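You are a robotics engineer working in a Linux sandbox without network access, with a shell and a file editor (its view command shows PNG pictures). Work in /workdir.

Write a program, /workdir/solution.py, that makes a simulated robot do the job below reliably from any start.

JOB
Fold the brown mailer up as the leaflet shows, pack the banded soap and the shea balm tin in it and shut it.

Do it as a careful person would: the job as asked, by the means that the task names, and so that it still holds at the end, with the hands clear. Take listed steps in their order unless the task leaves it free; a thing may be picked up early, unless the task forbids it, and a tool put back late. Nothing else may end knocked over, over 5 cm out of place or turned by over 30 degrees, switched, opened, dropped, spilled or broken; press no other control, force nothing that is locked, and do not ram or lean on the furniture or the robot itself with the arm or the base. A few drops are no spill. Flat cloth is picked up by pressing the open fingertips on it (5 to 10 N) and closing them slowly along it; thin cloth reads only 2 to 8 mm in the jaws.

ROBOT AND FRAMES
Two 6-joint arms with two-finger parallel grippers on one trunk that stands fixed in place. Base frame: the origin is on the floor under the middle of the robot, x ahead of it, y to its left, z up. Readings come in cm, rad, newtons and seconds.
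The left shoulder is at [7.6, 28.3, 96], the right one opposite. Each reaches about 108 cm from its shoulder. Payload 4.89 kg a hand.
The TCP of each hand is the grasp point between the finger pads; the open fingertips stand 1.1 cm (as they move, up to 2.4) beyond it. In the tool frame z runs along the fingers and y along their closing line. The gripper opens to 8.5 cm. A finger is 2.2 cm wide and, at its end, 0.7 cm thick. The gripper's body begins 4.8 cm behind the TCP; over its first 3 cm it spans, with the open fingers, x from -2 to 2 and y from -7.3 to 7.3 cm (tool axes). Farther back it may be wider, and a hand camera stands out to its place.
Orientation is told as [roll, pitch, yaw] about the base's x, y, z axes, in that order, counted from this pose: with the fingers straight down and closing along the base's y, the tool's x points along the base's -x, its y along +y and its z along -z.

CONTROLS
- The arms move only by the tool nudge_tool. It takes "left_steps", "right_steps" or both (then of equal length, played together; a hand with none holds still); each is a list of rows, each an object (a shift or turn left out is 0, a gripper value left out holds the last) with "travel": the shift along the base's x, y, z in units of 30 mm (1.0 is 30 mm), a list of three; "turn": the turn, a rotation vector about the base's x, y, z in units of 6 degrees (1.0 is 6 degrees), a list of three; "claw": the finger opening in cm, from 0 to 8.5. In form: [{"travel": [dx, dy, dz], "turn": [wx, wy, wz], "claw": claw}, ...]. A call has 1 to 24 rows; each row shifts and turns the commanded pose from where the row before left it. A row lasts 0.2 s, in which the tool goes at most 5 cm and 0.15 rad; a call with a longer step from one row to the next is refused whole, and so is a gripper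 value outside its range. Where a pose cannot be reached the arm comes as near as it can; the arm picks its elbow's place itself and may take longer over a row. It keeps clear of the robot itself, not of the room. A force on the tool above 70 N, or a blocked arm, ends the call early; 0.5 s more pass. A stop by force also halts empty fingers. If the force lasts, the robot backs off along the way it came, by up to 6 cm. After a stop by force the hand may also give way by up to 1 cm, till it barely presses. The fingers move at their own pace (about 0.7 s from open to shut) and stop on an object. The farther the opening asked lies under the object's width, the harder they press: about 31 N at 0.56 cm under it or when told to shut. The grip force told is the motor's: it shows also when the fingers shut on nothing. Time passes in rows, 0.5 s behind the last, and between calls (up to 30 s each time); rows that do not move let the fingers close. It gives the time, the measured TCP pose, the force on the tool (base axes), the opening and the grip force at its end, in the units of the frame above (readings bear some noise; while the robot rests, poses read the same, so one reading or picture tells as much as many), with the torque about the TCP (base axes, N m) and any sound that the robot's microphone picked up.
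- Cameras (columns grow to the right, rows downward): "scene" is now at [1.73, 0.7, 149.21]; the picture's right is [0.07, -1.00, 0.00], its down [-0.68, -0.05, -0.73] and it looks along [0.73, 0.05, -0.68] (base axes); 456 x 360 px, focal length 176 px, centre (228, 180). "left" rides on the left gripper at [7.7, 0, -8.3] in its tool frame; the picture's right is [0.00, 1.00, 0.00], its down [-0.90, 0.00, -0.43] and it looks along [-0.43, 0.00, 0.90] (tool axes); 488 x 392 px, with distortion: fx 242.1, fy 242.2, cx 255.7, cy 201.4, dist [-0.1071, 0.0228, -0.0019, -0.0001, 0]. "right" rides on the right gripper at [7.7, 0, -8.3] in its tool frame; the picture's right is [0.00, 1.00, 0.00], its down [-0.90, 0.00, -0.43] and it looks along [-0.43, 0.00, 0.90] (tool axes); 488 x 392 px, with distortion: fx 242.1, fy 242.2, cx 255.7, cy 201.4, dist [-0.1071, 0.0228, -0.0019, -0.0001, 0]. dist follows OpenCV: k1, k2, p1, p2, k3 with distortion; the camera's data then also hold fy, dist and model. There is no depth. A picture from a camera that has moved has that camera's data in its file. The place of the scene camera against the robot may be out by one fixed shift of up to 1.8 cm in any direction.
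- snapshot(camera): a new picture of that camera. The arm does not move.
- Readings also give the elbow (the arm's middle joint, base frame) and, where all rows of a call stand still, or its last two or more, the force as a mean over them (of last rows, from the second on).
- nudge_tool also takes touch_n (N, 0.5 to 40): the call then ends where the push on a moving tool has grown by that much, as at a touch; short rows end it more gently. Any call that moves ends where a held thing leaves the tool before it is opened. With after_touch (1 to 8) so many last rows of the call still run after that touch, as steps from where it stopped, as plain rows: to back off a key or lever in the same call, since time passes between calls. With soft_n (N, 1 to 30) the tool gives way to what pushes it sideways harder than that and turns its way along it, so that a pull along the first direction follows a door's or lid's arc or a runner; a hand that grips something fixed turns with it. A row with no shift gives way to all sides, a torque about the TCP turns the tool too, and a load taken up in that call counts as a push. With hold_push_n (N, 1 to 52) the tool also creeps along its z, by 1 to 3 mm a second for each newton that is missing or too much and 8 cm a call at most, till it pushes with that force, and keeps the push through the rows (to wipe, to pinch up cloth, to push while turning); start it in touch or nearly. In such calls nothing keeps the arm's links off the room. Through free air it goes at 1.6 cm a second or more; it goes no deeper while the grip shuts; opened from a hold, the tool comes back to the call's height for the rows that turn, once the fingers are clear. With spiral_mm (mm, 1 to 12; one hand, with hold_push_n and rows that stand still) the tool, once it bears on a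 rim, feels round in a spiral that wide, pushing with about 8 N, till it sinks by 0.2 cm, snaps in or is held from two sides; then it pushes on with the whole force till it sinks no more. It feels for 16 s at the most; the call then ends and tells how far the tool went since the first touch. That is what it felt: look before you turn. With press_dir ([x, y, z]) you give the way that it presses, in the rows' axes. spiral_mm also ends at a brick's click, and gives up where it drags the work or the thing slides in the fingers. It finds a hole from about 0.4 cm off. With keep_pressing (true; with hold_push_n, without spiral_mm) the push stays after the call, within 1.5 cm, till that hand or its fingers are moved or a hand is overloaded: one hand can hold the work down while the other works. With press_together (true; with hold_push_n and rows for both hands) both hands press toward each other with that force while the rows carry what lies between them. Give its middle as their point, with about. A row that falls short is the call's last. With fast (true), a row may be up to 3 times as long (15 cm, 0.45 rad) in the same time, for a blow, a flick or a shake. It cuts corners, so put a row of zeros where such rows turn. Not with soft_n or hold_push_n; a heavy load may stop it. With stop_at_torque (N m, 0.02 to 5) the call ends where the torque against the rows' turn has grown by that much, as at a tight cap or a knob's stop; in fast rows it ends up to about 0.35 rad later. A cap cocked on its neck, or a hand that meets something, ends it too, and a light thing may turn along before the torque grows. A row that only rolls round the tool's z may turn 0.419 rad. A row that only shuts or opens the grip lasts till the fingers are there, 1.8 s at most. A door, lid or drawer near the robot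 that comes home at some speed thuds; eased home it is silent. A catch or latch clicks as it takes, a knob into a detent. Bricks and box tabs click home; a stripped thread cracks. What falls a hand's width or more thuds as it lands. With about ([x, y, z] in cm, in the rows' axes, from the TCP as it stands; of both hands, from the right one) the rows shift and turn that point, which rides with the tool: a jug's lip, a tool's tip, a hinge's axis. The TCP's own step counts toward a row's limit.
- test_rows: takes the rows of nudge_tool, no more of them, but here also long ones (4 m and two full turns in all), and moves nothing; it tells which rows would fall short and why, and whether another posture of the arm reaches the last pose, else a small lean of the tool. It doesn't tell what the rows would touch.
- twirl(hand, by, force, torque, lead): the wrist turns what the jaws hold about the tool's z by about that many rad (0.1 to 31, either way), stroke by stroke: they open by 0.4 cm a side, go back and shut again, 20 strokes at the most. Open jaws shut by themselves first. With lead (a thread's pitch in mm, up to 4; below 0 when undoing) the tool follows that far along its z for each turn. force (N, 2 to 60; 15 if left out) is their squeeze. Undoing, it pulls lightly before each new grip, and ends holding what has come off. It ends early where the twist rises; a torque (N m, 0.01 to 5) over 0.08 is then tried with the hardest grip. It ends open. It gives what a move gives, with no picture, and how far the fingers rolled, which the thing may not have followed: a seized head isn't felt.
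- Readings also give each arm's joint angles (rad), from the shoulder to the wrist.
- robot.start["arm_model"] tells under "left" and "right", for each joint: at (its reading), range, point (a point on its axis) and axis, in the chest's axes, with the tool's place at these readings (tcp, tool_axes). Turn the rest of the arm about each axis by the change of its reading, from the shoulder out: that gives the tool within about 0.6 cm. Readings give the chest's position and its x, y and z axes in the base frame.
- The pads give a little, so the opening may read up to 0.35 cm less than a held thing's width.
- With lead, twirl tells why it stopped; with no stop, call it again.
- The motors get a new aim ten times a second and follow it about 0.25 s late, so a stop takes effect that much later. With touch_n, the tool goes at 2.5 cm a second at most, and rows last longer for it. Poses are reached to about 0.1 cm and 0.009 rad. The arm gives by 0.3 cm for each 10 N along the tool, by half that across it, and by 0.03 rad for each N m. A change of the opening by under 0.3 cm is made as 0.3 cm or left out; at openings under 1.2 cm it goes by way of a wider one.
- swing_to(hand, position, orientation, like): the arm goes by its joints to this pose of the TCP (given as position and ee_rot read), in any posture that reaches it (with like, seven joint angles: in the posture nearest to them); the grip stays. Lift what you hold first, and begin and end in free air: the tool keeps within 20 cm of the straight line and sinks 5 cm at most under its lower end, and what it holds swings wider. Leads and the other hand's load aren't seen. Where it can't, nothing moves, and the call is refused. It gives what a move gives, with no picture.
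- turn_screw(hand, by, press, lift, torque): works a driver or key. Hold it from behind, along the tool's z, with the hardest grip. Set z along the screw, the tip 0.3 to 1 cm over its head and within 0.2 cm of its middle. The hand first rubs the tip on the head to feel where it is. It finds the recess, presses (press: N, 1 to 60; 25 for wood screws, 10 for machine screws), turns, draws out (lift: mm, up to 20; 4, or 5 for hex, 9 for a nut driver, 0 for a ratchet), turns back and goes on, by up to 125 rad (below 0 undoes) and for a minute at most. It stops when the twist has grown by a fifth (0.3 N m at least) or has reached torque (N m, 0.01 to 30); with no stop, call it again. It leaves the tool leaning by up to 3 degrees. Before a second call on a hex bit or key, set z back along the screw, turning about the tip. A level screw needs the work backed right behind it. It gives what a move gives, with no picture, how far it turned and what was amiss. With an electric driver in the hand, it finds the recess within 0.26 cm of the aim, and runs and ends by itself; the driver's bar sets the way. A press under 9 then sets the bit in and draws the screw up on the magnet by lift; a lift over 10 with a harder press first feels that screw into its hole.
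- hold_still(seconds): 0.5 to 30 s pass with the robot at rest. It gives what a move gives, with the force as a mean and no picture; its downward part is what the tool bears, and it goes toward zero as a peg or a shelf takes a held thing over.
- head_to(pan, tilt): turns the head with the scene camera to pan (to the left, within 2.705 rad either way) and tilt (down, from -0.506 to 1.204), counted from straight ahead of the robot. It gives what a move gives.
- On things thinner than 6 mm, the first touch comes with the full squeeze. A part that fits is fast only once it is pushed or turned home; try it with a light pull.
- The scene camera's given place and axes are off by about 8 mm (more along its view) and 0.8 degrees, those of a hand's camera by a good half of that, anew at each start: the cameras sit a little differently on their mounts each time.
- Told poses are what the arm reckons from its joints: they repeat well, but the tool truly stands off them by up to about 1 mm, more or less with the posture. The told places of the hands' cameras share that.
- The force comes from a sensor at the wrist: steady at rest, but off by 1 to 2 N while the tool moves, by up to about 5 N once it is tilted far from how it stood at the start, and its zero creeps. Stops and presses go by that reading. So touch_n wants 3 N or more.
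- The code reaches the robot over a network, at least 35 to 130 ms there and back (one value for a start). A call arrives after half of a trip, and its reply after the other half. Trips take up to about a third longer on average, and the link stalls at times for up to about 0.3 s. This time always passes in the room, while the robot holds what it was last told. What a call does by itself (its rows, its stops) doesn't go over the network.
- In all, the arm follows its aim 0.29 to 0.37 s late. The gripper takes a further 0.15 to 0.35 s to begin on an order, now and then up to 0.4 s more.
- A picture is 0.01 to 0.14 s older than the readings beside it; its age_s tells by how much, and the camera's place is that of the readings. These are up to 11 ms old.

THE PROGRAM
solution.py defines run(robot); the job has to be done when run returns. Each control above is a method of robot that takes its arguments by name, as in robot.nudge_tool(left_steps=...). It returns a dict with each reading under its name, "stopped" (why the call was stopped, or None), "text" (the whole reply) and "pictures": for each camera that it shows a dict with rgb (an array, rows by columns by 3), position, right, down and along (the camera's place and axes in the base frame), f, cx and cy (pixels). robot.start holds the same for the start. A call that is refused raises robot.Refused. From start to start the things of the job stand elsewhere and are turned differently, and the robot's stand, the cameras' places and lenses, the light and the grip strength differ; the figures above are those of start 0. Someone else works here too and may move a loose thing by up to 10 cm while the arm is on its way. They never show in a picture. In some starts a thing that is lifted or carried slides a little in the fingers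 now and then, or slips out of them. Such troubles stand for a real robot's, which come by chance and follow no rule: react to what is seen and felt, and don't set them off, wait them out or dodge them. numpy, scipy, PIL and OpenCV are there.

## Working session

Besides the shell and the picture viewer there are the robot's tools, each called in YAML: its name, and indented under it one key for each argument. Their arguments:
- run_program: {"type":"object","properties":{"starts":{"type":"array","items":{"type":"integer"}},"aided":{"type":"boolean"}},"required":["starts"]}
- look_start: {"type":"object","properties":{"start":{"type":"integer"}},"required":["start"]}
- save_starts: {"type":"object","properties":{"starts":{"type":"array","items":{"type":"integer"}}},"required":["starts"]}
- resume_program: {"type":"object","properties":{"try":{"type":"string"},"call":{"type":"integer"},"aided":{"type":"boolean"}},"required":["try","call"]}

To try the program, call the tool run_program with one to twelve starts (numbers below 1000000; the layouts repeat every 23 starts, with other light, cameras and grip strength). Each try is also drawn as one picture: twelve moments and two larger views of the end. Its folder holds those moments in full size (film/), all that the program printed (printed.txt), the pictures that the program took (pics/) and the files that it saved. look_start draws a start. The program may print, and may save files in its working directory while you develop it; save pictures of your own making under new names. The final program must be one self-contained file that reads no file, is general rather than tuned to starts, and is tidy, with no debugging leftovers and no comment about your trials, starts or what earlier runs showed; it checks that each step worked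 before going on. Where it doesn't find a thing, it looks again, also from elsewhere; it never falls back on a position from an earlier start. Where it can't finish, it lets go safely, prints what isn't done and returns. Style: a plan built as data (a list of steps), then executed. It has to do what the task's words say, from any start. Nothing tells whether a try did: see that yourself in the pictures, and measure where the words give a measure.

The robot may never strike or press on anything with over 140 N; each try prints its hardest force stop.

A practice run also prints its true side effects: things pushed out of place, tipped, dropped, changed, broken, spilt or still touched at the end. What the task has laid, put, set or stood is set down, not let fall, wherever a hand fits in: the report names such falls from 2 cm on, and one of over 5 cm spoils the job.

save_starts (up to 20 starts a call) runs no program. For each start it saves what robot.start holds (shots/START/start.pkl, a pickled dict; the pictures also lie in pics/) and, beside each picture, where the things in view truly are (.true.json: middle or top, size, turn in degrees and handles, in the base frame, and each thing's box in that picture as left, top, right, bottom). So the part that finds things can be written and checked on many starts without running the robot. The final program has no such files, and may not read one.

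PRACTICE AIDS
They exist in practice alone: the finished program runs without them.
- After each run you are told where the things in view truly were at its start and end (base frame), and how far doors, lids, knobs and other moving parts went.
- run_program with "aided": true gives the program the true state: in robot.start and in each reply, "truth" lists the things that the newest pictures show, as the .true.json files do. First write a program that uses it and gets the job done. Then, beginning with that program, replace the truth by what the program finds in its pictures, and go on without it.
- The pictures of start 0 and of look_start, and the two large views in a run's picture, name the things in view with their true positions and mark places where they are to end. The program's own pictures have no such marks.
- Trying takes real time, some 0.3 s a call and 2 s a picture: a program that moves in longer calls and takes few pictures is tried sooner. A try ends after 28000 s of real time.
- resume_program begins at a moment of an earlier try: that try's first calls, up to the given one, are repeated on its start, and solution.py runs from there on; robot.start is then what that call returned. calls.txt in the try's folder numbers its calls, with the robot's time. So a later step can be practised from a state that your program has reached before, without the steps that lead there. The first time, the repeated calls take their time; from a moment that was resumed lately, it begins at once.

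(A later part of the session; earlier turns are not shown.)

```bash
cd /workdir && cat src/a_geometry.py src/b_vision.py
```

```text
"""Fold the brown mailer, pack the banded soap and the shea balm tin in it and shut it.

Lengths are in cm and angles in degrees. Folds are written in the mailer's frame: the origin lies
under the middle of its base, v runs toward the lid, z up, and u from the side of the NEAR hand,
which has the shorter way to the work, to the side of the FAR hand.
"""
import re
from itertools import product
from typing import Callable, NamedTuple

import cv2
import numpy as np
from scipy.optimize import least_squares
from scipy.spatial import KDTree
from scipy.spatial.transform import Rotation


class Trouble(Exception):
    """A step did not come out as it should."""


def require(condition, complaint):
    if not condition:
        raise Trouble(complaint)


# ---------------------------------------------------------------- geometry

X, Y, Z = np.eye(3)
NEAR, FAR = SIDES = (-1, 1)


def vec(*values):
    return np.array(values, float)


def unit(vectors):
    return vectors / (np.linalg.norm(vectors, axis=-1, keepdims=True) + 1e-12)


def sin(angle):
    return np.sin(np.radians(angle))


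def cos(angle):
    return np.cos(np.radians(angle))


def heading(angle):
    return vec(cos(angle), sin(angle), 0)


def bearing(vector):
    return np.degrees(np.arctan2(vector[1], vector[0]))


def span(vectors):
    """Level length."""
    return np.hypot(vectors[..., 0], vectors[..., 1])


def sweep(start, end, step):
    """Even values from start to end, at most step apart."""
    return np.linspace(start, end, int(np.ceil(abs(end - start) / step)) + 1)


def shift(*offset):
    matrix = np.eye(4)
    matrix[:3, 3] = offset
    return matrix


def turn(axis, angle, centre=np.zeros(3)):
    matrix = np.eye(4)
    matrix[:3, :3] = cv2.Rodrigues(np.radians(angle) * axis)[0]
    matrix[:3, 3] = centre - matrix[:3, :3] @ centre
    return matrix


def part_of(change, share):
    """A share of a level shift and turn."""
    return shift(*share * change[:3, 3]) @ turn(Z, share * bearing(change[:, 0]))


def mirror(side):
    return np.diag([side, 1.0, 1.0, 1.0])


def apply(matrix, points):
    return points @ matrix[:3, :3].T + matrix[:3, 3]


def pointing(along, camera_side):
    """Tool axes from the way the fingers point and the side the camera is on."""
    return np.column_stack([camera_side, np.cross(along, camera_side), along])


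def leaning(toward, tilt, camera_side):
    """Tool axes of a hand that points down, with its wrist leaning toward a bearing."""
    return turn(heading(toward + 90), tilt)[:3, :3] @ pointing(-Z, heading(camera_side))


def finger_overhang(claw):
    """How far the fingertips stand beyond the TCP at this opening."""
    return np.sqrt(5.7 ** 2 - (claw / 2 - 0.6) ** 2) - 3.28


class Pose(NamedTuple):
    """A hand: the point midway between its fingertips, its tool axes and its opening."""
    tip: np.ndarray
    axes: np.ndarray
    claw: float = 0.0

    @property
    def tcp(self):
        return self.tip - finger_overhang(self.claw) * self.axes[:, 2]

    def via(self, matrix):
        handedness = np.sign(np.linalg.det(matrix))
        axes = matrix[:3, :3] @ self.axes * [1, handedness, 1]
        return Pose(apply(matrix, self.tip), axes, self.claw)

    def moved(self, *offset):
        return self._replace(tip=self.tip + offset)

    def backed(self, distance):
        return self.moved(*-distance * self.axes[:, 2])

    def opened(self, claw):
        """Another opening, with the tips kept in place."""
        return self._replace(claw=claw)

    def gaping(self, claw):
        """Another opening, with the TCP kept in place."""
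        return self.opened(claw).backed(finger_overhang(self.claw) - finger_overhang(claw))


# ---------------------------------------------------------------- the mailer's cut

CARD = 0.3
WALL_HINGE, WALL_END = 5.15, 10.95
TUCK_HINGE, TUCK_END = 20.9, 25.9
SIDE_HINGE, TOP_HINGE, INNER_HINGE, SIDE_END = 8.8, 14.6, 15.25, 20.75
EAR_HINGE, EAR_END = 8.5, 13.1
WING_HINGE, WING_END = 7.7, 12.45


class Panel(NamedTuple):
    """A piece of card. Its hinge joins its first and last corner; outward points away from it."""
    parent: object
    outward: np.ndarray
    corners: np.ndarray


def cut_panels():
    def across(parent, outward, *half):
        return Panel(parent, outward, vec(*half, *[(-u, v) for u, v in half[::-1]]))

    def along(parent, side, *half):
        return flap(parent, side, 1, *half, *[(u, -v) for u, v in half[::-1]])

    def flap(parent, side, end, *corners):
        return Panel(parent, side * X, vec(*corners) * [side, end])

    ear = (EAR_HINGE, 5.45), (EAR_END, 5.45), (EAR_END, 9.15), (10.6, 10.6), (EAR_HINGE, 10.6)
    wing = ((WING_HINGE, 11.1), (9.75, 12.0), (11.35, 13.5), (WING_END, 15.4), (WING_END, 18.4),
            (WING_HINGE, 20.1))
    panels = {
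        "base": across(None, Y, (SIDE_HINGE, -WALL_HINGE), (SIDE_HINGE, WALL_HINGE)),
        "front": across("base", -Y, (EAR_HINGE, -WALL_HINGE), (EAR_HINGE, -WALL_END)),
        "back": across("base", Y, (EAR_HINGE, WALL_HINGE), (EAR_HINGE, WALL_END)),
        "lid": across("back", Y, (WING_HINGE, WALL_END), (WING_HINGE, TUCK_HINGE)),
        "tuck": across("lid", Y, (7.15, TUCK_HINGE), (7.15, 24.1), (6.6, 25.35), (5.35, TUCK_END)),
    }
    for side in SIDES:
        panels["outer", side] = along("base", side, (SIDE_HINGE, WALL_HINGE), (TOP_HINGE, WALL_HINGE))
        panels["top", side] = along(("outer", side), side, (TOP_HINGE, 4.8), (INNER_HINGE, 4.8))
        panels["inner", side] = along(("top", side), side, (INNER_HINGE, 4.8), (SIDE_END, 4.55))
        panels["front ear", side] = flap("front", side, -1, *ear)
        panels["back ear", side] = flap("back", side, 1, *ear)
        panels["wing", side] = flap("lid", side, 1, *wing)
    return panels


PANELS = cut_panels()


def lifted(points, height):
    return np.insert(points, 2, height, axis=-1)


def folding(name, angles):
    """What the folds do to a panel of the flat blank."""
    parent, outward, corners = PANELS[name]
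    if parent is None:
        return np.eye(4)
    hinge = vec(outward[1], -outward[0], 0)
    return folding(parent, angles) @ turn(hinge, angles.get(name, 0), vec(*corners[0], CARD / 2))


def placing(state):
    """From the mailer's frame to the robot's. A state holds its place and its folds' angles."""
    origin = shift(state["x"], state["y"], state["z"])
    return origin @ turn(Z, state["yaw"]) @ mirror(state["handedness"])


def rim_of(panel):
    """Points along a panel's edges other than its hinge, and the outward normals there."""
    points, normals = [], []
    corners = lifted(panel.corners, CARD / 2)
    for start, end in zip(corners, corners[1:]):
        normal = unit(np.cross(end - start, Z))
        normal *= np.sign(normal @ (start - corners.mean(axis=0)))
        for share in sweep(0, 1, 0.45 / span(end - start))[1:-1]:
            points.append(start + share * (end - start))
            normals.append(normal)
    return np.array(points), np.array(normals)


RIMS = {name: rim_of(panel) for name, panel in PANELS.items()}


# ---------------------------------------------------------------- seeing

MOUNT = tuple(("mount", axis) for axis in range(6))
PLACE = ("x", "y", "yaw")
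DARK = -1.35


class Look(NamedTuple):
    """How a thing is told from above: a colour, the shape that bears it and that shape's height."""
    colour: tuple
    leeway: tuple
    polygons: list
    height: float
    cell: float
    yaws: range


BLANK = Look((0.16, 0.235, -0.5), (0.09, 0.12, 0.6), [panel.corners for panel in PANELS.values()],
             CARD, 0.8, range(-180, 180, 4))
BAND = Look((-0.25, 0.25, -0.75), (0.18, 0.18, 0.85),
            [vec((-1.35, -2.5), (1.35, -2.5), (1.35, 2.5), (-1.35, 2.5))], 2.0, 0.2, range(0, 180, 3))
LABEL = Look((0.28, 0.05, -0.45), (0.14, 0.1, 0.85),
             [vec(*[1.9 * heading(angle)[:2] for angle in range(0, 360, 20)])], 1.8, 0.2, range(1))


class Picture:
    """A picture in colours relative to white: log of red to green, green to blue, brightness."""

    def __init__(self, shot):
        self.shot = shot
        self.told = shift(*shot["position"])
        self.told[:3, :3] = np.column_stack([shot["right"], shot["down"], shot["along"]])
        logs = np.log(cv2.GaussianBlur(np.float32(shot["rgb"]), (0, 0), 0.7) + 6)
        red, green, blue = cv2.split(logs)
        colours = np.dstack([red - green, green - blue, green])
        self.colours = colours - np.median(colours[green >= np.percentile(green, 70)], axis=0)
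        redness, yellowness, brightness = cv2.split(self.colours)
        brown = (redness > 0.08) & (yellowness > np.maximum(redness, 0.13))
        self.card = np.where(brown, 1, -1 * (brightness > -1))

    def camera(self, state):
        """The camera's place, corrected for how it sits on its mount."""
        error = vec(*[state.get(key, 0) for key in MOUNT])
        return self.told @ shift(*error[:3]) @ turn(unit(error[3:]), np.linalg.norm(error[3:]))

    def pixels(self, points, state):
        seen = apply(np.linalg.inv(self.camera(state)), points)
        x, y = np.moveaxis(np.clip(seen[..., :2] / np.maximum(seen[..., 2:], 0.1), -2, 2), -1, 0)
        k1, k2, p1, p2, k3 = self.shot.get("dist", np.zeros(5))
        r2 = x * x + y * y
        gain = 1 + r2 * (k1 + r2 * (k2 + r2 * k3)) + 2 * (p1 * y + p2 * x)
        column = self.shot["f"] * (x * gain + p2 * r2) + self.shot["cx"]
        row = self.shot.get("fy", self.shot["f"]) * (y * gain + p1 * r2) + self.shot["cy"]
        return np.stack([column, row], axis=-1)

    def at_pixels(self, pixels):
        """The colours at a table of pixels; all beyond the picture is dark."""
        return cv2.remap(self.colours, np.float32(pixels), None, cv2.INTER_LINEAR,
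                         borderValue=(0, 0, 2 * DARK))

    def at(self, points, state):
        return self.at_pixels(self.pixels(points, state))


def likeness(colours, look):
    return np.float32(np.exp(-(((colours - look.colour) / look.leeway) ** 4).sum(axis=-1)))


def level_mesh(xs, ys):
    return lifted(np.dstack(np.meshgrid(xs, ys)), 0)


def level_grid(centre, radius, cell):
    steps = cell * np.arange(-round(radius / cell), round(radius / cell) + 1)
    return centre + level_mesh(steps, steps)


def filled(shape, polygons, fineness=4):
    """How much of each pixel the polygons cover."""
    mask = np.zeros((shape[0] * fineness, shape[1] * fineness), np.uint8)
    for polygon in polygons:
        cv2.fillPoly(mask, [np.int32(np.round((polygon + 0.5) * fineness - 0.5))], 255)
    return np.float32(cv2.resize(mask, (shape[1], shape[0]), interpolation=cv2.INTER_AREA)) / 255


class Find(NamedTuple):
    score: float
    place: np.ndarray
    yaw: float


def search(picture, look, centre, radius, state):
    """The best match for a thing that lies within radius of centre; 1 is a perfect score."""
    half = int(max(span(polygon).max() for polygon in look.polygons) / look.cell) + 7
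    grid = level_grid(centre, radius + half * look.cell, look.cell)
    evidence = likeness(picture.at(grid + look.height * Z, state), look)
    finds = []
    for yaw in look.yaws:
        polygons = [polygon @ turn(Z, -yaw)[:2, :2] / look.cell + half for polygon in look.polygons]
        inside = filled((2 * half + 1,) * 2, polygons)
        around = cv2.dilate(inside, cv2.getStructuringElement(cv2.MORPH_ELLIPSE, (11, 11))) - inside
        stencil = inside / inside.sum() - around / around.sum()
        _, score, _, (column, row) = cv2.minMaxLoc(cv2.matchTemplate(evidence, stencil, cv2.TM_CCORR))
        finds.append(Find(score, grid[row + half, column + half], yaw))
    return max(finds, key=lambda find: find.score)


def silhouette(picture, state):
    frame = placing(state)
    polygons = [apply(frame @ folding(name, state), lifted(panel.corners, CARD / 2))
                for name, panel in PANELS.items()]
    return filled(picture.colours.shape, [picture.pixels(points, state) for points in polygons], 1)


def overlap(picture, state):
    """Of the pixels that the mailer would cover, how many more look like card than do not."""
    return (silhouette(picture, state) * picture.card).sum()


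def fit_roughly(picture, state, free):
    """Change the free entries of a state until the mailer covers what looks like card."""
    best = overlap(picture, state)
    for stride, key, sign in product((2, 2, 1, 1, 0.5, 0.5, 0.25), free, (-1, 1)):
        step = sign * stride * (1 if key in tuple("xyz") else 4)
        for _ in range(6):
            trial = {**state, key: state[key] + step}
            score = overlap(picture, trial)
            if score <= best + 5:
                break
            state, best = trial, score
    return state


def seen_angle(picture, state, fold):
    """The angle of a fold that suits the picture best; of equals, the nearest to the state's."""
    def score(angle):
        return overlap(picture, {**state, fold: angle}) - abs(angle - state[fold])

    return max(range(-48, 111, 3), key=score)


class Edges:
    """Where a picture shows the outline of the mailer, sought near where a state has it."""

    def __init__(self, picture, state, reach):
        self.picture = picture
        self.points, tangents = {}, {}
        for name, (points, normals) in RIMS.items():
            eye = (np.linalg.inv(placing(state) @ folding(name, state)) @ picture.camera(state))[:3, 3]
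            far_face = np.sign(((eye - points) * normals).sum(axis=1)) * np.sign(eye[2])
            self.points[name] = points - np.outer(far_face, CARD / 2 * Z)
            tangents[name] = self.points[name] + 0.1 * np.cross(normals, Z)
        self.owners = [name for name, points in self.points.items() for _ in points]
        expected = self.project(self.points, state)
        self.normals = unit(self.project(tangents, state) - expected)[:, ::-1] * [1, -1]
        offsets = sweep(-reach - 2, reach + 2, 0.5)
        lines = np.float32(expected[:, None] + offsets[:, None] * self.normals[:, None])
        covered = cv2.remap(silhouette(picture, state), lines, None, cv2.INTER_LINEAR)
        sense = covered[:, offsets < -2.5].mean(axis=1) - covered[:, offsets > 2.5].mean(axis=1)
        self.normals *= np.sign(sense)[:, None]
        colours = picture.at_pixels(expected[:, None] + offsets[:, None] * self.normals[:, None])
        inner, outer = colours[:, :4].mean(axis=1), colours[:, -4:].mean(axis=1)
        self.visible = (abs(sense) > 0.9) & (np.minimum(inner, outer)[:, 2] > DARK)
        self.found = (self.visible & (span(inner - BLANK.colour) < 0.11) & (span(outer) < 0.11)
                      & (colours[..., 2].min(axis=1) > DARK - 0.3))
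        tint = np.exp(colours[..., 2] / 2) * colours[..., :2].sum(axis=-1)
        tint -= tint[:, -4:].mean(axis=1, keepdims=True)
        share = np.clip(2 * tint / np.maximum(tint[:, :4].mean(axis=1, keepdims=True), 0.01) - 0.5, 0, 1)
        self.seen = expected + (offsets[0] - 0.25 + 0.5 * share.sum(axis=1))[:, None] * self.normals

    def project(self, points, state):
        frame = placing(state)
        placed = [apply(frame @ folding(name, state), points[name]) for name in points]
        return self.picture.pixels(np.vstack(placed), state)

    def misses(self, state):
        """By how many pixels the seen outline lies outside that of a state."""
        return ((self.seen - self.project(self.points, state)) * self.normals).sum(axis=1)

    def agreement(self, state, names=PANELS):
        """The share of these panels' visible outline that lies where a state has it."""
        asked = self.visible & [owner in names for owner in self.owners]
        return (asked & self.found & (abs(self.misses(state)) < 2.5)).sum() / max(asked.sum(), 8)


def fit_finely(pictures, state, free):
    """Change the free entries of a state until the mailer's outline fits all the pictures."""
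    before = vec(*[state.get(key, 0) for key in free])
    leeway = vec(*[0.15 if key in MOUNT else 3 for key in free])
    values = before
    for reach in (8, 4, 3):
        outlines = [Edges(picture, state, reach) for picture in pictures]

        def errors(guess):
            trial = {**state, **dict(zip(free, guess))}
            misses = [edges.misses(trial)[edges.found] for edges in outlines]
            return np.concatenate([*misses, (guess - before) / leeway])

        values = least_squares(errors, values, loss="soft_l1", f_scale=0.7, max_nfev=15).x
        state = {**state, **dict(zip(free, values))}
    return state


def fit_mailer(picture, state):
    """Fit the mailer's place to a picture, and the lid's angle once the lid is up."""
    free = ("lid", *PLACE) if "lid" in state else PLACE
    return fit_finely([picture], fit_roughly(picture, state, free), free)


def brightening(picture, grid, state):
    """For each row of a grid, how far along it darker grey before it meets lighter grey after it."""
    colours = picture.at(grid, state)
    grey = (span(colours) < 0.1) & (colours[..., 2] > DARK)
    rise = np.clip(colours[4:, :, 2] - colours[:-4, :, 2], -0.12, 0.12) / 0.12
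    return np.pad((rise * (grey[4:] & grey[:-4])).mean(axis=1), 2)


def find_table_edge(pictures, state, shoulders):
    """The table's frame: x runs along its front edge, y inward, z up from its top."""
    centre = placing(state)[:3, 3]
    depths = sweep(-32, 6, 0.2)
    grid = level_mesh(sweep(-40, 40, 0.5), depths)

    def best_line(yaw):
        frame = shift(*centre) @ turn(Z, yaw)
        contrast = np.mean([brightening(each, apply(frame, grid), state) for each in pictures], axis=0)
        contrast = np.convolve(contrast, np.ones(3) / 3, "same")
        contrast *= depths > apply(np.linalg.inv(frame), shoulders)[:, 1].max()
        return contrast.max(), yaw, frame @ shift(0, depths[contrast.argmax()], 0)

    yaw = state["yaw"]
    for leeway, step in ((65, 1), (1, 0.2)):
        lines = map(best_line, sweep(yaw - leeway, yaw + leeway, step))
        score, yaw, table = max(lines, key=lambda line: line[0])
    require(score > 0.12, "the table's edge is not to be seen")
    return table


def bare_room(picture, grid, state):
    """For each point of a level grid, the distance to the nearest that is not plain white."""
    colours = cv2.blur(picture.at(grid, state), (2, 2))
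    ripple = cv2.morphologyEx(colours[..., 2], cv2.MORPH_GRADIENT, np.ones((3, 3)))
    bare = (span(colours) < 0.1) & (colours[..., 2] > -0.6) & (ripple < 0.12)
    bare = cv2.medianBlur(np.uint8(bare), 3)
    return cv2.distanceTransform(bare, cv2.DIST_L2, 5) * span(grid[0, 1] - grid[0, 0])
```

```bash
cd /workdir && cat src/c_arms.py src/f_plan.py
```

```text
# ---------------------------------------------------------------- moving

HANDS = ("left", "right")
HAND_DOWN = np.diag([-1.0, 1.0, -1.0])
HAND_CAMERA = vec(7.7, 0, -8.3)
CLEAR_SIGHT = vec(-sin(11), 0, cos(11))
ARM_LENGTH, ARM_OFFSET, WRIST_LINK, TOOL_LENGTH = 81.7, 13.4, 10.0, 24.2
ROLL_LIMIT, MOST_SLACK = 170, 63
ROWS_PER_CALL, ROW_TURN = 24, 8.0


class Posture(NamedTuple):
    """An arm at a pose: the reach it has left, its last joint's angle, and where its wrist is."""
    slack: float
    roll: float
    wrist: np.ndarray


def turn_vector(start, end):
    return Rotation.from_matrix(end @ start.T).as_rotvec(degrees=True)


class Arms:
    """Moves the hands through poses that are given in the robot's frame."""

    def __init__(self, robot):
        self.robot, self.reply = robot, robot.start
        self.shoulders = {
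            hand: np.add(self.reply["chest position"], self.reply["arm_model"][hand]["point"][0])
            for hand in HANDS}
        self.aim = {hand: self.measured(hand, min(self.width(hand), 8.5)) for hand in HANDS}
        self.clicks = 0

    def width(self, hand):
        return self.reply[hand + "_gripper_width"]

    def force(self, hand):
        return vec(*self.reply[hand + "_force"])

    def measured(self, hand, claw):
        axes = Rotation.from_euler("xyz", self.reply[hand + "_ee_rot"]).as_matrix() @ HAND_DOWN
        return Pose(vec(*self.reply[hand + "_position"]), axes, claw).backed(-finger_overhang(claw))

    def posture(self, hand, pose):
        along, inward = pose.axes[:, 2], -1 if hand == "left" else 1
        centre = pose.tcp - TOOL_LENGTH * along - self.shoulders[hand]
        swing = bearing(centre) - inward * np.degrees(np.arcsin(min(1, ARM_OFFSET / span(centre))))
        link = unit(np.cross(along, heading(swing + 90)))
        knuckle = centre - WRIST_LINK * link
        forearm = knuckle - inward * ARM_OFFSET * heading(swing + 90)
        return Posture(ARM_LENGTH - np.linalg.norm(forearm), -bearing(-link @ pose.axes),
                       self.shoulders[hand] + vec(centre, knuckle, forearm))

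    def rolls(self, hand, way):
        """The last joint's angles along a way."""
        return np.unwrap([self.posture(hand, pose).roll for pose in way], period=360)

    def can_roll(self, hand, way):
        return abs(self.rolls(hand, way)).max() < ROLL_LIMIT

    def within_reach(self, hand, pose):
        """A pose, leaned about its tip if it lies a little too far from the shoulder or too near."""
        axis = heading(bearing(self.shoulders[hand] - pose.tip) + 90)
        step = 1 if self.posture(hand, pose).slack < MOST_SLACK else -2
        for count in range(9):
            leaned = pose.via(turn(axis, count * step, pose.tip))
            if 0.5 < self.posture(hand, leaned).slack < MOST_SLACK:
                break
        return leaned

    def blend(self, hand, start, end):
        """The poses from start to end as a function of 0..1, and the angle that they turn by.

        The hand rolls whichever way keeps the last joint within its range."""
        normal = np.cross(start.axes[:, 2], end.axes[:, 2])
        tilt = bearing((start.axes[:, 2] @ end.axes[:, 2], np.linalg.norm(normal)))
        roll = turn_vector(turn(unit(normal), tilt)[:3, :3] @ start.axes, end.axes) @ end.axes[:, 2]

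        def at(share):
            axes = turn(unit(normal), share * tilt)[:3, :3] @ start.axes @ turn(Z, share * roll)[:3, :3]
            tcp = start.tcp + share * (end.tcp - start.tcp)
            return Pose(tcp, axes, end.claw).backed(-finger_overhang(end.claw))

        roll -= 360 * round(self.rolls(hand, map(at, sweep(0, 1, 0.25)))[-1] / 360)
        return at, np.hypot(tilt, roll)

    def tracks(self, ways, stride):
        """One pose for each row and hand. A hand without a way keeps its aim, and so its push."""
        tracks = {hand: [self.aim[hand]] for hand in HANDS}
        for goals in zip(*ways.values()):
            starts = {hand: tracks[hand][-1] for hand in HANDS}
            ends = {**starts, **dict(zip(ways, map(self.within_reach, ways, goals)))}
            blends = {hand: self.blend(hand, starts[hand], ends[hand]) for hand in HANDS}
            length = max(np.linalg.norm(ends[hand].tcp - starts[hand].tcp) for hand in HANDS)
            angle = max(angle for _, angle in blends.values())
            for share in sweep(0, 1, 1 / max(length / stride, angle / ROW_TURN, 1))[1:]:
                for hand, (at, _) in blends.items():
                    tracks[hand].append(at(share))
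        return {hand: track[1:] for hand, track in tracks.items()}

    def rows(self, hand, track):
        rows = []
        for start, end in zip([self.aim[hand], *track], track):
            rows.append({"travel": ((end.tcp - start.tcp) / 3).tolist(),
                         "turn": (turn_vector(start.axes, end.axes) / 6).tolist()})
            if end.claw != start.claw:
                rows[-1]["claw"] = float(end.claw)
        return rows

    def move(self, ways, stride=3.5, **options):
        """Take each hand through its list of poses; tell whether a touch ended that early."""
        tracks, done = self.tracks(ways, stride), 0
        while done < len(tracks["left"]):
            part = {hand: track[done:done + ROWS_PER_CALL] for hand, track in tracks.items()}
            rows = {hand + "_steps": self.rows(hand, part[hand]) for hand in HANDS}
            self.take(self.robot.nudge_tool(**rows, **options))
            stopped, text = self.reply["stopped"], self.reply["text"]
            if not stopped and "reach" not in text:
                self.aim = {hand: part[hand][-1] for hand in HANDS}
                done += ROWS_PER_CALL
                continue
            named_row = re.search(r"row (\d+)", text)
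            row = int(named_row.group(1)) - 1 if named_row else len(part["left"]) - 1
            self.aim = {hand: self.measured(hand, part[hand][row].claw) for hand in HANDS}
            require(stopped, "a pose is out of reach")
            if "as much as was" in stopped:
                return True
            require("left the tool" in stopped, stopped)
            done += row
        return False

    def wait(self, seconds):
        self.take(self.robot.hold_still(seconds=seconds))

    def take(self, reply):
        self.reply = reply
        self.clicks += "click" in reply["text"]

    def snap(self, camera):
        """Take a picture. A hand that does so hangs free, so its last reading renews its aim."""
        if camera in HANDS:
            self.aim[camera] = self.measured(camera, self.aim[camera].claw)
        return Picture(self.robot.snapshot(camera=camera)["pictures"][camera])

    def viewpoint(self, hand, target, distance, camera_side, least_tilt=0):
        """The steepest pose within reach from which the hand's camera sees a target well."""
        toward = bearing(self.shoulders[hand] - target)
        for tilt, aside in product(range(least_tilt, 65, 5), (0, 30, -30, 60, -60)):
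            axes = leaning(toward + aside, tilt, camera_side)
            pose = Pose(target - axes @ (distance * CLEAR_SIGHT + HAND_CAMERA), axes).backed(-2.4)
            slack, _, wrist = self.posture(hand, pose)
            if 1.5 < slack < MOST_SLACK and span(wrist[0] - self.shoulders[hand]) > 27:
                return pose
        raise Trouble("no view is within reach")


# ---------------------------------------------------------------- the plan

class Step(NamedTuple):
    name: str
    action: Callable
    arguments: tuple = ()
    tries: int = 1
    regain: Callable = None


PLAN = [
    Step("find the mailer", spot_blank),
    Step("measure the mailer and the table", survey, tries=3),
    Step("clear the tin away", clear_away, (TIN,), tries=4),
    Step("clear the soap away", clear_away, (SOAP,), tries=4),
    Step("slide the mailer to the table's edge", slide_blank, tries=4, regain=clear_all_away),
    Step("raise the back wall", raise_back_wall, tries=3, regain=slide_blank),
    Step("crease the back wall", crease_back_wall, tries=2),
    Step("raise the front wall", raise_front_wall, tries=2),
    Step("hold the front wall", hold_front_wall, tries=3, regain=refind_mailer),
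    Step("turn the near side to its hand", turn_mailer, FOR_NEAR_SIDE),
    Step("fold the near ears in", fold_ears, (NEAR,), tries=2),
    Step("roll the near side", roll_side, (NEAR,)),
    Step("lock the near side", lock_side, (NEAR,)),
    Step("let the front wall go", let_go),
    Step("hold the near side", hold_side_wall, (NEAR,), tries=3, regain=refind_mailer),
    Step("turn the far side to its hand", turn_mailer, FOR_FAR_SIDE),
    Step("fold the far ears in", fold_ears, (FAR,), tries=2),
    Step("roll the far side", roll_side, (FAR,)),
    Step("lock the far side", lock_side, (FAR,)),
    Step("fold the far wing", fold_wing, (FAR,), tries=2),
    Step("slide the mailer back onto the table", turn_mailer, FOR_PACKING),
    Step("let the near side go", let_go),
    Step("hold the far side", hold_side_wall, (FAR,), tries=3, regain=refind_mailer),
    Step("fold the near wing", fold_wing, (NEAR,), tries=2),
    Step("fold the tuck flap", fold_tuck),
    Step("let the far side go", let_go),
    Step("make room for packing", rest_hand, (FAR,)),
    Step("pack the soap", pack, (SOAP,), tries=4),
    Step("pack the tin", pack, (TIN,), tries=4),
    Step("shut the lid", shut_lid, tries=3, regain=refind_mailer),
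]


def withdraw(job, side):
    """Open a hand that is at the work and draw it back along its fingers."""
    if job.state and job.here(side).tip[2] < 22:
        job.set_claw(side, min(job.width(side) + 2, 8.5))
        pose = job.here(side).backed(6)
        job.move(side, [pose, pose.moved(0, 0, 5)], stride=1.5)


def attempt(job, step):
    for count in range(step.tries):
        try:
            if count and step.regain:
                step.regain(job)
            step.action(job, *step.arguments)
            return True
        except (Trouble, job.robot.Refused) as trouble:
            print(f"{step.name}: {trouble}")
            for side in sorted(SIDES, key=job.push):
                if side != job.holder:
                    withdraw(job, side)
    return False


def run(robot):
    job = Job(robot)
    for index, step in enumerate(PLAN):
        if not attempt(job, step):
            if job.holder:
                let_go(job)
            print("Not done: " + "; ".join(rest.name for rest in PLAN[index:]))
            return
    print("The mailer is folded, packed and shut.")
```

```bash
cd /workdir && cat src/d_job.py
```

```text
# ---------------------------------------------------------------- what is known as the job goes on

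class Item(NamedTuple):
    """A thing to pack. Its grips are (closing direction from its yaw, width)."""
    name: str
    look: Look
    radius: float
    grips: tuple
    side: int


SOAP = Item("the banded soap", BAND, 4.1, ((90, 5.0), (270, 5.0), (0, 6.6), (180, 6.6)), FAR)
TIN = Item("the shea balm tin", LABEL, 2.3, tuple((way, 4.6) for way in range(0, 360, 20)), NEAR)
ITEMS = (SOAP, TIN)
GOOD_MATCH = 0.5


class Job:
    def __init__(self, robot):
        self.robot, self.arms = robot, Arms(robot)
        self.hands = dict(zip(SIDES, HANDS))
        self.state = {}        # the mailer's place and folds, and the near camera's mount
        self.table = None      # the table's frame, with x from NEAR to FAR
        self.work = None       # where the mailer is to be folded, in the table's frame
        self.free_span = None  # the stretch of the table's x between its end and other things
        self.items = {}        # where each item was last seen
        self.holder = None     # the side whose hand has hold of the mailer

    @property
    def frame(self):
        return placing(self.state)

    @property
    def near(self):
        return self.hands[NEAR]

    def here(self, side):
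        return self.arms.aim[self.hands[side]].via(np.linalg.inv(self.frame))

    def width(self, side):
        return self.arms.width(self.hands[side])

    def push(self, side):
        """How hard that side's hand presses down."""
        return self.arms.force(self.hands[side])[2]

    def move_both(self, ways, **options):
        ways = {self.hands[side]: [pose.via(self.frame) for pose in way] for side, way in ways.items()}
        return self.arms.move(ways, **options)

    def move(self, side, way, **options):
        return self.move_both({side: way}, **options)

    def work_side(self, side, way, **options):
        """Make a move that is written for the FAR side on either side."""
        return self.move(side, [pose.via(mirror(side)) for pose in way], **options)

    def set_claw(self, side, claw):
        self.move(side, [self.here(side).gaping(claw)])

    def look(self, target, distance, camera_side, side=NEAR, least_tilt=0):
        """Rise, go to where a point of the robot's frame is in view, and take a picture."""
        hand = self.hands[side]
        start, view = self.arms.aim[hand], self.arms.viewpoint(hand, target, distance, camera_side, least_tilt)
        rise = max(0, 0.6 * (view.tip[2] - start.tip[2]))
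        raised = start.moved(0, 0, rise)
        way = [raised, view] if self.arms.posture(hand, raised).slack > 1 else [view]
        self.arms.move({hand: way + [view]}, stride=4.5)
        return self.arms.snap(hand)

    def look_at_mailer(self, point, distance, camera_side, **options):
        camera_side = bearing(self.frame[:3, :3] @ heading(camera_side))
        return self.look(apply(self.frame, vec(*point)), distance, camera_side, **options)

    def look_at_table(self, x, y, distance):
        return self.look(apply(self.table, vec(x, y, 0)), distance, bearing(-self.table[:3, 1]))

    def on_table(self, points):
        return apply(np.linalg.inv(self.table), points)


def rest_hand(job, side):
    """Draw a hand back toward its shoulder, out of the other's way."""
    hand = job.hands[side]
    shoulder = job.arms.shoulders[hand]
    outward = bearing(job.arms.aim[hand].tip - shoulder)
    pose = Pose(shoulder + 37 * heading(outward) + 6 * Z, leaning(0, 0, outward + 180))
    job.arms.move({hand: [pose]}, stride=4.5)


# ---------------------------------------------------------------- steps: taking stock

def spot_blank(job):
    """Find the flat mailer with the head camera and give the hands their parts."""
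    picture = Picture(job.robot.start["pictures"]["scene"])
    for pan in (0, 0.6, -0.6, None):
        finds = [search(picture, BLANK, vec(65, 0, height), 70, {}) for height in range(60, 96, 5)]
        best = max(finds, key=lambda find: find.score)
        if best.score > GOOD_MATCH:
            break
        require(pan is not None, "the mailer is not to be seen")
        for side in SIDES:
            rest_hand(job, side)
        job.robot.head_to(pan=pan, tilt=0.8)
        picture = job.arms.snap("scene")
    hands = sorted(HANDS, key=lambda hand: span(job.arms.shoulders[hand] - best.place))
    job.hands = dict(zip(SIDES, hands))
    job.state = dict(zip("xyz", best.place), yaw=best.yaw, handedness=1 if job.near == "left" else -1)
    rest_hand(job, FAR)


def refind_blank(job):
    """Find the flat mailer from above, wherever it has got to."""
    for camera_side in (270, 200, 340):
        picture = job.look_at_mailer((0, 4, 0), 48, camera_side)
        best = search(picture, BLANK, job.frame[:3, 3], 16, job.state)
        if best.score > GOOD_MATCH:
            state = {**job.state, "x": best.place[0], "y": best.place[1], "yaw": best.yaw}
            free = PLACE if MOUNT[0] in state else (*PLACE, "z")
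            job.state = fit_finely([picture], fit_roughly(picture, state, free), free)
            return picture
    raise Trouble("the mailer is not to be seen")


def refind_mailer(job, camera_side=215, least_tilt=0):
    """Measure anew where the partly folded mailer stands."""
    for distance in (38, 46):
        picture = job.look_at_mailer((0, 2, 5), distance, camera_side, least_tilt=least_tilt)
        job.state = fit_mailer(picture, job.state)
        if Edges(picture, job.state, 3).agreement(job.state) > 0.5:
            return picture
    raise Trouble("the mailer does not look as it should")


def survey(job):
    """Measure the mailer, the camera's mount and the table from three views and one touch."""
    pictures = [refind_blank(job), job.look_at_mailer((-6, 9, 0), 34, 180),
                job.look_at_mailer((6, -2, 0), 34, 345)]
    job.state = fit_finely(pictures, job.state, (*PLACE, "z", *MOUNT))
    agreements = [Edges(picture, job.state, 3).agreement(job.state) for picture in pictures]
    require(min(agreements) > 0.5, "the views of the mailer disagree")
    job.table = find_table_edge(pictures, job.state, vec(*job.arms.shoulders.values()))
    job.table = job.table @ mirror(job.state["handedness"])
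    picture = overview(job)
    choose_work_place(job, picture)
    job.state["z"] = job.table[2, 3] = feel_table(job, parking_spot(job, TIN, picture))
    job.state = fit_finely(pictures, job.state, (*PLACE, *MOUNT))


def feel_table(job, spot):
    pose = Pose(spot, leaning(0, 0, bearing(-job.table[:3, 1])))
    job.arms.move({job.near: [pose.moved(0, 0, 14), pose.moved(0, 0, 5), pose.moved(0, 0, 3)]})
    touched = job.arms.move({job.near: [pose.moved(0, 0, -2)]}, stride=0.22, touch_n=4)
    height = job.arms.aim[job.near].tip[2]
    job.arms.move({job.near: [pose.moved(0, 0, 12)]})
    require(touched and abs(height - spot[2]) < 1.6, "the table is not where it was seen")
    return height


WORK_YAWS, WORK_DEPTHS = (-30, 25), (8.5, 5.0)
FOR_NEAR_SIDE = (-30, 0), (8.5, 10)
FOR_FAR_SIDE = (-50, -5), (8, 11)
FOR_PACKING = (-30, 0), (10.4, 12)


def choose_work_place(job, picture):
    """A place that suits both arms and lets the front wall jut out over the table's edge."""
    def between(marks):
        return max(marks[marks < -15], default=xs[0]), min(marks[marks > 15], default=xs[-1])

    xs = sweep(-60, 60, 0.5)
    strips = apply(job.table, level_mesh(xs, sweep(3, 35, 0.5)).swapaxes(0, 1))
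    brightness = picture.at(strips, job.state)[..., 2]
    left, right = between(xs[((brightness < -0.85) & (brightness > 1.9 * DARK)).mean(axis=1) > 0.5])
    first, last = between(xs[-np.sign(xs) * brightening(picture, strips, job.state) > 0.6])
    job.free_span = max(left, first), min(right, last)
    shoulders = job.on_table(vec(*[job.arms.shoulders[job.hands[side]] for side in SIDES]))

    def place_at(x):
        ways = shoulders - (x, 7, 0)
        yaw = np.clip(bearing(ways[1]) + 62, *WORK_YAWS)
        elbow_room = min(x - left, right - x) - 34 * cos(min(yaw, 0))
        cramp = -min(elbow_room, x - first - 22, last - x - 22, 0)
        cost = span(ways).max() + 0.15 * abs(x) + 5 * cramp + 2 * max(yaw - bearing(ways[0]) - 128, 0)
        return cost, shift(x, np.interp(yaw, WORK_YAWS, WORK_DEPTHS), 0) @ turn(Z, yaw)

    job.work = min(map(place_at, sweep(-26, 26, 1)), key=lambda option: option[0])[1]


def by_yaw(job, *values):
    """A value that depends on how the work place is turned against the table's edge."""
    return np.interp(bearing(job.work[:, 0]), WORK_YAWS, values)


def station(job, yaws, depths):
    """Another place for the mailer, in the table's frame, at the same stretch of the table."""
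    return shift(job.work[0, 3], by_yaw(job, *depths), 0) @ turn(Z, by_yaw(job, *yaws))


# ---------------------------------------------------------------- steps: the soap and the tin

OUTLINE = np.vstack([points for points, _ in RIMS.values()])
SIDE_LANE = vec(*[(u, 0, 0) for u in range(-32, 33)])
ITEM_SPACING = 10.5
WING_LANE = vec(*[(u, 16, 0) for u in range(-24, 8)])


def distance_to(points, others):
    return KDTree(others[:, :2]).query(points[..., :2])[0]


def clearance(job, points):
    """How far points of the table's frame lie from the mailer and from the hands that fold it."""
    away = np.linalg.inv(job.table @ job.work) @ job.frame
    taken = [apply(job.work @ part_of(away, share), scale * OUTLINE)
             for share, scale in product(sweep(0, 1, 0.25), (1, 0.7, 0.4))]
    taken += [apply(job.work, WING_LANE), apply(station(job, *FOR_NEAR_SIDE), SIDE_LANE)]
    return distance_to(points, np.vstack(taken))


def handy(job, place):
    """Whether the near hand can get over a place with its fingers straight down."""
    slack = job.arms.posture(job.near, Pose(place + 10 * Z, HAND_DOWN)).slack
    return 3 < slack < 50


def well_parked(job, item):
    find = job.items.get(item.name)
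    return find and handy(job, find.place) and clearance(job, job.on_table(find.place)) > item.radius + 2


def parking_spot(job, item, picture):
    """A bare spot that is out of the way, close at hand, and leaves one for the other item."""
    other, = [each for each in ITEMS if each is not item]
    grid = level_grid(vec(0, 25, 0), 50, 0.5)
    room = bare_room(picture, apply(job.table, grid), job.state)[::2, ::2].ravel()
    spots = grid[::2, ::2].reshape(-1, 3)
    x, depth, _ = spots.T
    gaps = [room - np.interp(depth, (38, 42), (4.5, 7.5)), depth - 8, 50 - depth,
            x - job.free_span[0] - 5.5, job.free_span[1] - x - 5.5]
    if other.name in job.items:
        gaps.append(span(spots - job.on_table(job.items[other.name].place)) - ITEM_SPACING)
    cramp = -np.minimum(gaps, 0).sum(axis=0)
    cost = (span(spots - apply(job.work, vec(-30, 10, 0))) - 2 * np.minimum(room, 7) + 40 * cramp
            + 30 * np.maximum(item.radius + 2.5 - clearance(job, spots), 0))
    spots = apply(job.table, spots)
    usable = [index for index in np.flatnonzero(cramp < 1.5) if handy(job, spots[index])]
    require(usable, "there is no free spot on the table")
    spots, cost = spots[usable], cost[usable]
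    if not well_parked(job, other):
        cost += np.where(span(spots[:, None] - spots) > ITEM_SPACING, 0.9 * cost, cost.max()).min(axis=1)
    return spots[cost.argmin()]


def sight_item(job, item, picture, centre, radius):
    find = search(picture, item.look, centre, radius, job.state)
    if find.score > GOOD_MATCH and 0 < job.on_table(find.place)[1] < 56:
        job.items[item.name] = find
        return True
    return False


def overview(job):
    """A picture of the whole stretch of table, in which the items are sighted."""
    picture = job.look_at_table(0, 16, 58)
    for item in ITEMS:
        sight_item(job, item, picture, apply(job.table, vec(0, 10, 0)), 46)
    return picture


def locate_item(job, item):
    """Look closely where the item was last seen; failing that, look all over the table."""
    for x in (None, 0, 22, -22):
        if x is not None:
            sight_item(job, item, job.look_at_table(x, 20, 52), apply(job.table, vec(x, 20, 0)), 36)
        if item.name in job.items:
            place = job.items[item.name].place
            picture = job.look(place, 28, bearing(job.arms.shoulders[job.near] - place))
            if sight_item(job, item, picture, place, 14):
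                return job.items[item.name]
    raise Trouble(item.name + " is not to be seen")


def grasp_at(place, axes, width):
    """The grasp whose pads come down to just above the table, on either side of a place."""
    low_corner = 1.1 * axes[:, 0] * np.clip(-3 * axes[2, 0], -1, 1)
    return Pose(place + 0.45 * Z - low_corner, axes, width)


def strain(job, pose):
    """How unfit the near arm is for coming to a pose along its fingers; 0 if it does that well."""
    total = 0
    for stage in (pose, pose.backed(9)):
        slack, roll, wrist = job.arms.posture(job.near, stage)
        depth = job.on_table(wrist)[:, 1].max() - max(job.on_table(pose.tip)[1], 34)
        total += (4 * max(0, 1.2 - slack) + max(0, abs(roll) - ROLL_LIMIT) + 0.3 * max(0, depth)
                  + max(0, job.state["z"] + 9 - wrist[:, 2].min()))
    return total


def best_grasp(job, item, find, grips):
    options = []
    for (way, width), skew, tilt in product(grips, (0, -10, 10), range(-60, 26, 5)):
        camera_side = find.yaw + way + skew + 90
        pose = grasp_at(find.place, leaning(camera_side, tilt, camera_side), width)
        roll = job.arms.posture(job.near, pose).roll
        awkward = abs(roll) / 200 + abs(tilt) / 20 + abs(skew) / 8 + width / 2
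        options.append((strain(job, pose) + awkward, pose))
    return min(options, key=lambda option: option[0])[1]


def require_held(job, item, grasp):
    require(abs(job.width(NEAR) - grasp.claw) < 0.7, item.name + " is not in the fingers")


def pick_up(job, item, grips):
    """Grip an item and see that it sits well in the fingers. Returns the grasp."""
    find = locate_item(job, item)
    grasp = best_grasp(job, item, find, grips)
    around = grasp.gaping(min(grasp.claw + 2.8, 8.5))
    job.arms.move({job.near: [around.backed(9).moved(0, 0, 3), around.backed(3).moved(0, 0, 1)]})
    job.arms.move({job.near: [around]}, stride=0.5, touch_n=8)
    require(job.arms.aim[job.near].tip[2] < around.tip[2] + 0.5, "the fingers came down on something")
    job.set_claw(NEAR, grasp.claw - 1.3)
    require_held(job, item, grasp)
    require(sight_item(job, item, job.arms.snap(job.near), find.place, 5)
            and span(job.items[item.name].place - find.place) < 0.7, item.name + " is gripped askew")
    return grasp


def carry(job, item, way):
    """Carry the held item along a way and set it down at its end, or else back at its start."""
    claw = job.arms.aim[job.near].claw
    for route in (way, way[::-1]):
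        _, *stages, goal = [pose.gaping(claw) for pose in route]
        job.arms.move({job.near: stages}, stride=2.5)
        require_held(job, item, way[0])
        touched = job.arms.move({job.near: [goal, goal.moved(0, 0, -0.7)]}, stride=0.45, touch_n=4)
        if touched and job.arms.aim[job.near].tip[2] < goal.tip[2] + 1.8:
            break
    job.set_claw(NEAR, min(way[0].claw + 1.0, 8.5))
    job.arms.move({job.near: [job.arms.aim[job.near].backed(9)]}, stride=2)
    require(route is way, item.name + " found no rest where it was to go")


def clear_away(job, item):
    """Move an item off the mailer and out of the hands' way, to where it is easy to pick up."""
    locate_item(job, item)
    if well_parked(job, item):
        return
    spot = parking_spot(job, item, overview(job))
    grasp = pick_up(job, item, item.grips)
    find = job.items[item.name]
    roll = job.arms.posture(job.near, grasp).roll
    goal = min((grasp.via(shift(*spot - find.place) @ turn(Z, angle, find.place))
                for angle in range(-120, 121, 10)),
               key=lambda pose: strain(job, pose) + abs(job.arms.posture(job.near, pose).roll - roll) / 100)
    outward = -max(job.on_table(spot)[1] - 30, 0) * job.table[:3, 1]
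    carry(job, item, [grasp, grasp.backed(1).moved(0, 0, 2.2), goal.moved(*outward + 3 * Z),
                      goal.moved(0, 0, 3), goal])
    job.items[item.name] = find._replace(place=spot)
    require(sight_item(job, item, job.arms.snap(job.near), spot, 3), item.name + " is not where it was put")


def clear_all_away(job):
    for item in ITEMS:
        clear_away(job, item)


def lies_inside(job, item):
    """Look into the open mailer for an item."""
    picture = refind_mailer(job, camera_side=270)
    find = search(picture, item.look, apply(job.frame, CARD * Z), 8, job.state)
    u, v, _ = apply(np.linalg.inv(job.frame), find.place)
    return find.score > 0.3 and abs(u) < 6 and abs(v) < 3.5


def pack(job, item):
    """Set an item down in its half of the mailer. The hand leans so that it clears the side wall."""
    if lies_inside(job, item):
        return
    grasp = pick_up(job, item, [grip for grip in item.grips if grip[1] <= 5])
    u = apply(np.linalg.inv(job.frame), grasp.tip)[0]
    side, raised = np.sign(u), grasp.moved(0, 0, 3)
    aside = raised.moved(*side * max(24 - abs(u), 0) * job.frame[:3, 0])
    upright = Pose(vec(20 * side, 0, 3.5), leaning(0, 0, 270), grasp.claw)
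    goal = Pose(vec(3.3 * item.side, 0.2, 1.2), leaning(0, -12 * item.side, 270), grasp.claw)
    over = goal.backed(7.5)
    way = [upright, upright.moved(-3 * side, -2, 5), over.moved(0, -2, 0), over, goal.backed(6), goal]
    carry(job, item, [grasp, raised, aside] + [pose.via(job.frame) for pose in way])
    job.move(NEAR, [job.here(NEAR).moved(0, -3, 3)])
    require(lies_inside(job, item), item.name + " is not in the mailer")


# ---------------------------------------------------------------- steps: sliding the blank

class Push(NamedTuple):
    """A fingertip in a notch of the blank turns it about a pivot; points are complex numbers."""
    notch: complex
    pivot: complex
    angle: float
    length: float


def possible_pushes():
    centre, gyration = 6.0j, 13.3
    pushes = []
    for u, v, slant, length in product((-1, 1), (-1, 1), (-45, -22, 0, 22, 45),
                                       (0.7, 1.4, 2.2, 3, 4, 5, 6.5, 8, 10, 12, 14)):
        notch = complex(u * EAR_END, v * WALL_HINGE)
        force = -complex(u, v) / np.sqrt(2) * np.exp(1j * np.radians(slant))
        spin = ((notch - centre).conjugate() * force).imag / gyration ** 2
        pivot = centre + 1j * force / spin
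        pushes.append(Push(notch, pivot, np.sign(spin) * length / abs(notch - pivot), length))
    return pushes


def next_push(job):
    """The first of the best two pushes toward the work place, or None if the blank is there."""
    pushes = possible_pushes()
    notches, pivots, angles, lengths = map(np.array, zip(*pushes))
    turns = np.exp(1j * angles)
    now = np.linalg.inv(job.table) @ job.frame
    place, facing = complex(*now[:2, 3]), complex(*now[:2, 0])

    def miss(places, facings):
        offset = places - complex(*job.work[:2, 3])
        twist = np.angle(facings / complex(*job.work[:2, 0]), deg=True)
        return np.sqrt((offset.imag / 0.6) ** 2 + (twist / 3) ** 2 + np.maximum(abs(offset.real) - 1.5, 0) ** 2)

    if miss(place, facing) < 1:
        return None
    places, facings = place + pivots * (1 - turns) * facing, facing * turns
    first = miss(places, facings)
    second = miss(places[:, None] + pivots * (1 - turns) * facings[:, None], facings[:, None] * turns)
    second[(places[:, None] + facings[:, None] * notches).imag < 2] = np.inf
    cost = np.minimum(first, (second + 0.02 * lengths).min(axis=1) + 0.5) + 0.02 * (lengths + first)
    outlines = places[:, None] + facings[:, None] * (OUTLINE @ (1, 1j, 0))
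    gaps = [places.imag - 3.5, 10 * ((place + facing * notches).imag - 1.3), 39 - outlines.imag.max(axis=1),
            outlines.real.min(axis=1) - job.free_span[0] - 1.5,
            job.free_span[1] - 1.5 - outlines.real.max(axis=1)]
    cost -= 10 * np.minimum(gaps, 0).sum(axis=0)
    gaps = [abs(outlines - job.on_table(job.items[item.name].place) @ (1, 1j, 0)).min(axis=1) - item.radius - 1
            for item in ITEMS]
    best = np.argmin(cost - 10 * np.minimum(gaps, 0).sum(axis=0))
    require(best == cost.argmin() or lengths[best] > 1, "the mailer's way is blocked")
    return pushes[best]


def pushing_way(push, lean):
    """The fingers push with their narrow side and bear on the table, so as not to ride up."""
    notch, pivot = (vec(point.real, point.imag, 0) for point in push[:2])
    out = np.sign(notch)
    lengthwise = abs(notch - pivot)[0] > abs(notch - pivot)[1]
    half_size, camera_side = ((0.95, 1.1, 0), 270) if lengthwise else ((1.1, 0.95, 0), 180)
    finger = Pose(notch + out * half_size, leaning(0, 0, camera_side))
    heel = finger.tip - out * (0.7 if lengthwise else 1.1)
    finger = finger.via(turn(Y, -lean * out[0], heel)).moved(0, 0, -0.17)
    turns = [turn(Z, np.degrees(push.angle) * share, pivot) for share in sweep(0, 1, 1 / push.length)]
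    return ([finger.moved(*0.6 * out + height * Z) for height in (9, 2, 0.8, 0, 0)]
            + [finger.via(matrix) for matrix in turns]
            + [finger.moved(*offset).via(turns[-1]) for offset in (0 * out, 0.3 * out, 0.3 * out + 6 * Z)])


def slide_blank(job):
    """Slide the blank to the work place with a fingertip, looking again after each push."""
    def slack(way):
        return min(1, *[job.arms.posture(job.near, pose.via(job.frame)).slack for pose in way])

    for _ in range(12):
        refind_blank(job)
        push = next_push(job)
        if push is None:
            break
        job.move(NEAR, max((pushing_way(push, lean) for lean in range(0, 31, 5)), key=slack))
    require(push is None, "the mailer does not slide into place")
    for item in ITEMS:
        room = clearance(job, job.on_table(job.items[item.name].place))
        require(room > item.radius, item.name + " is in the way")
```

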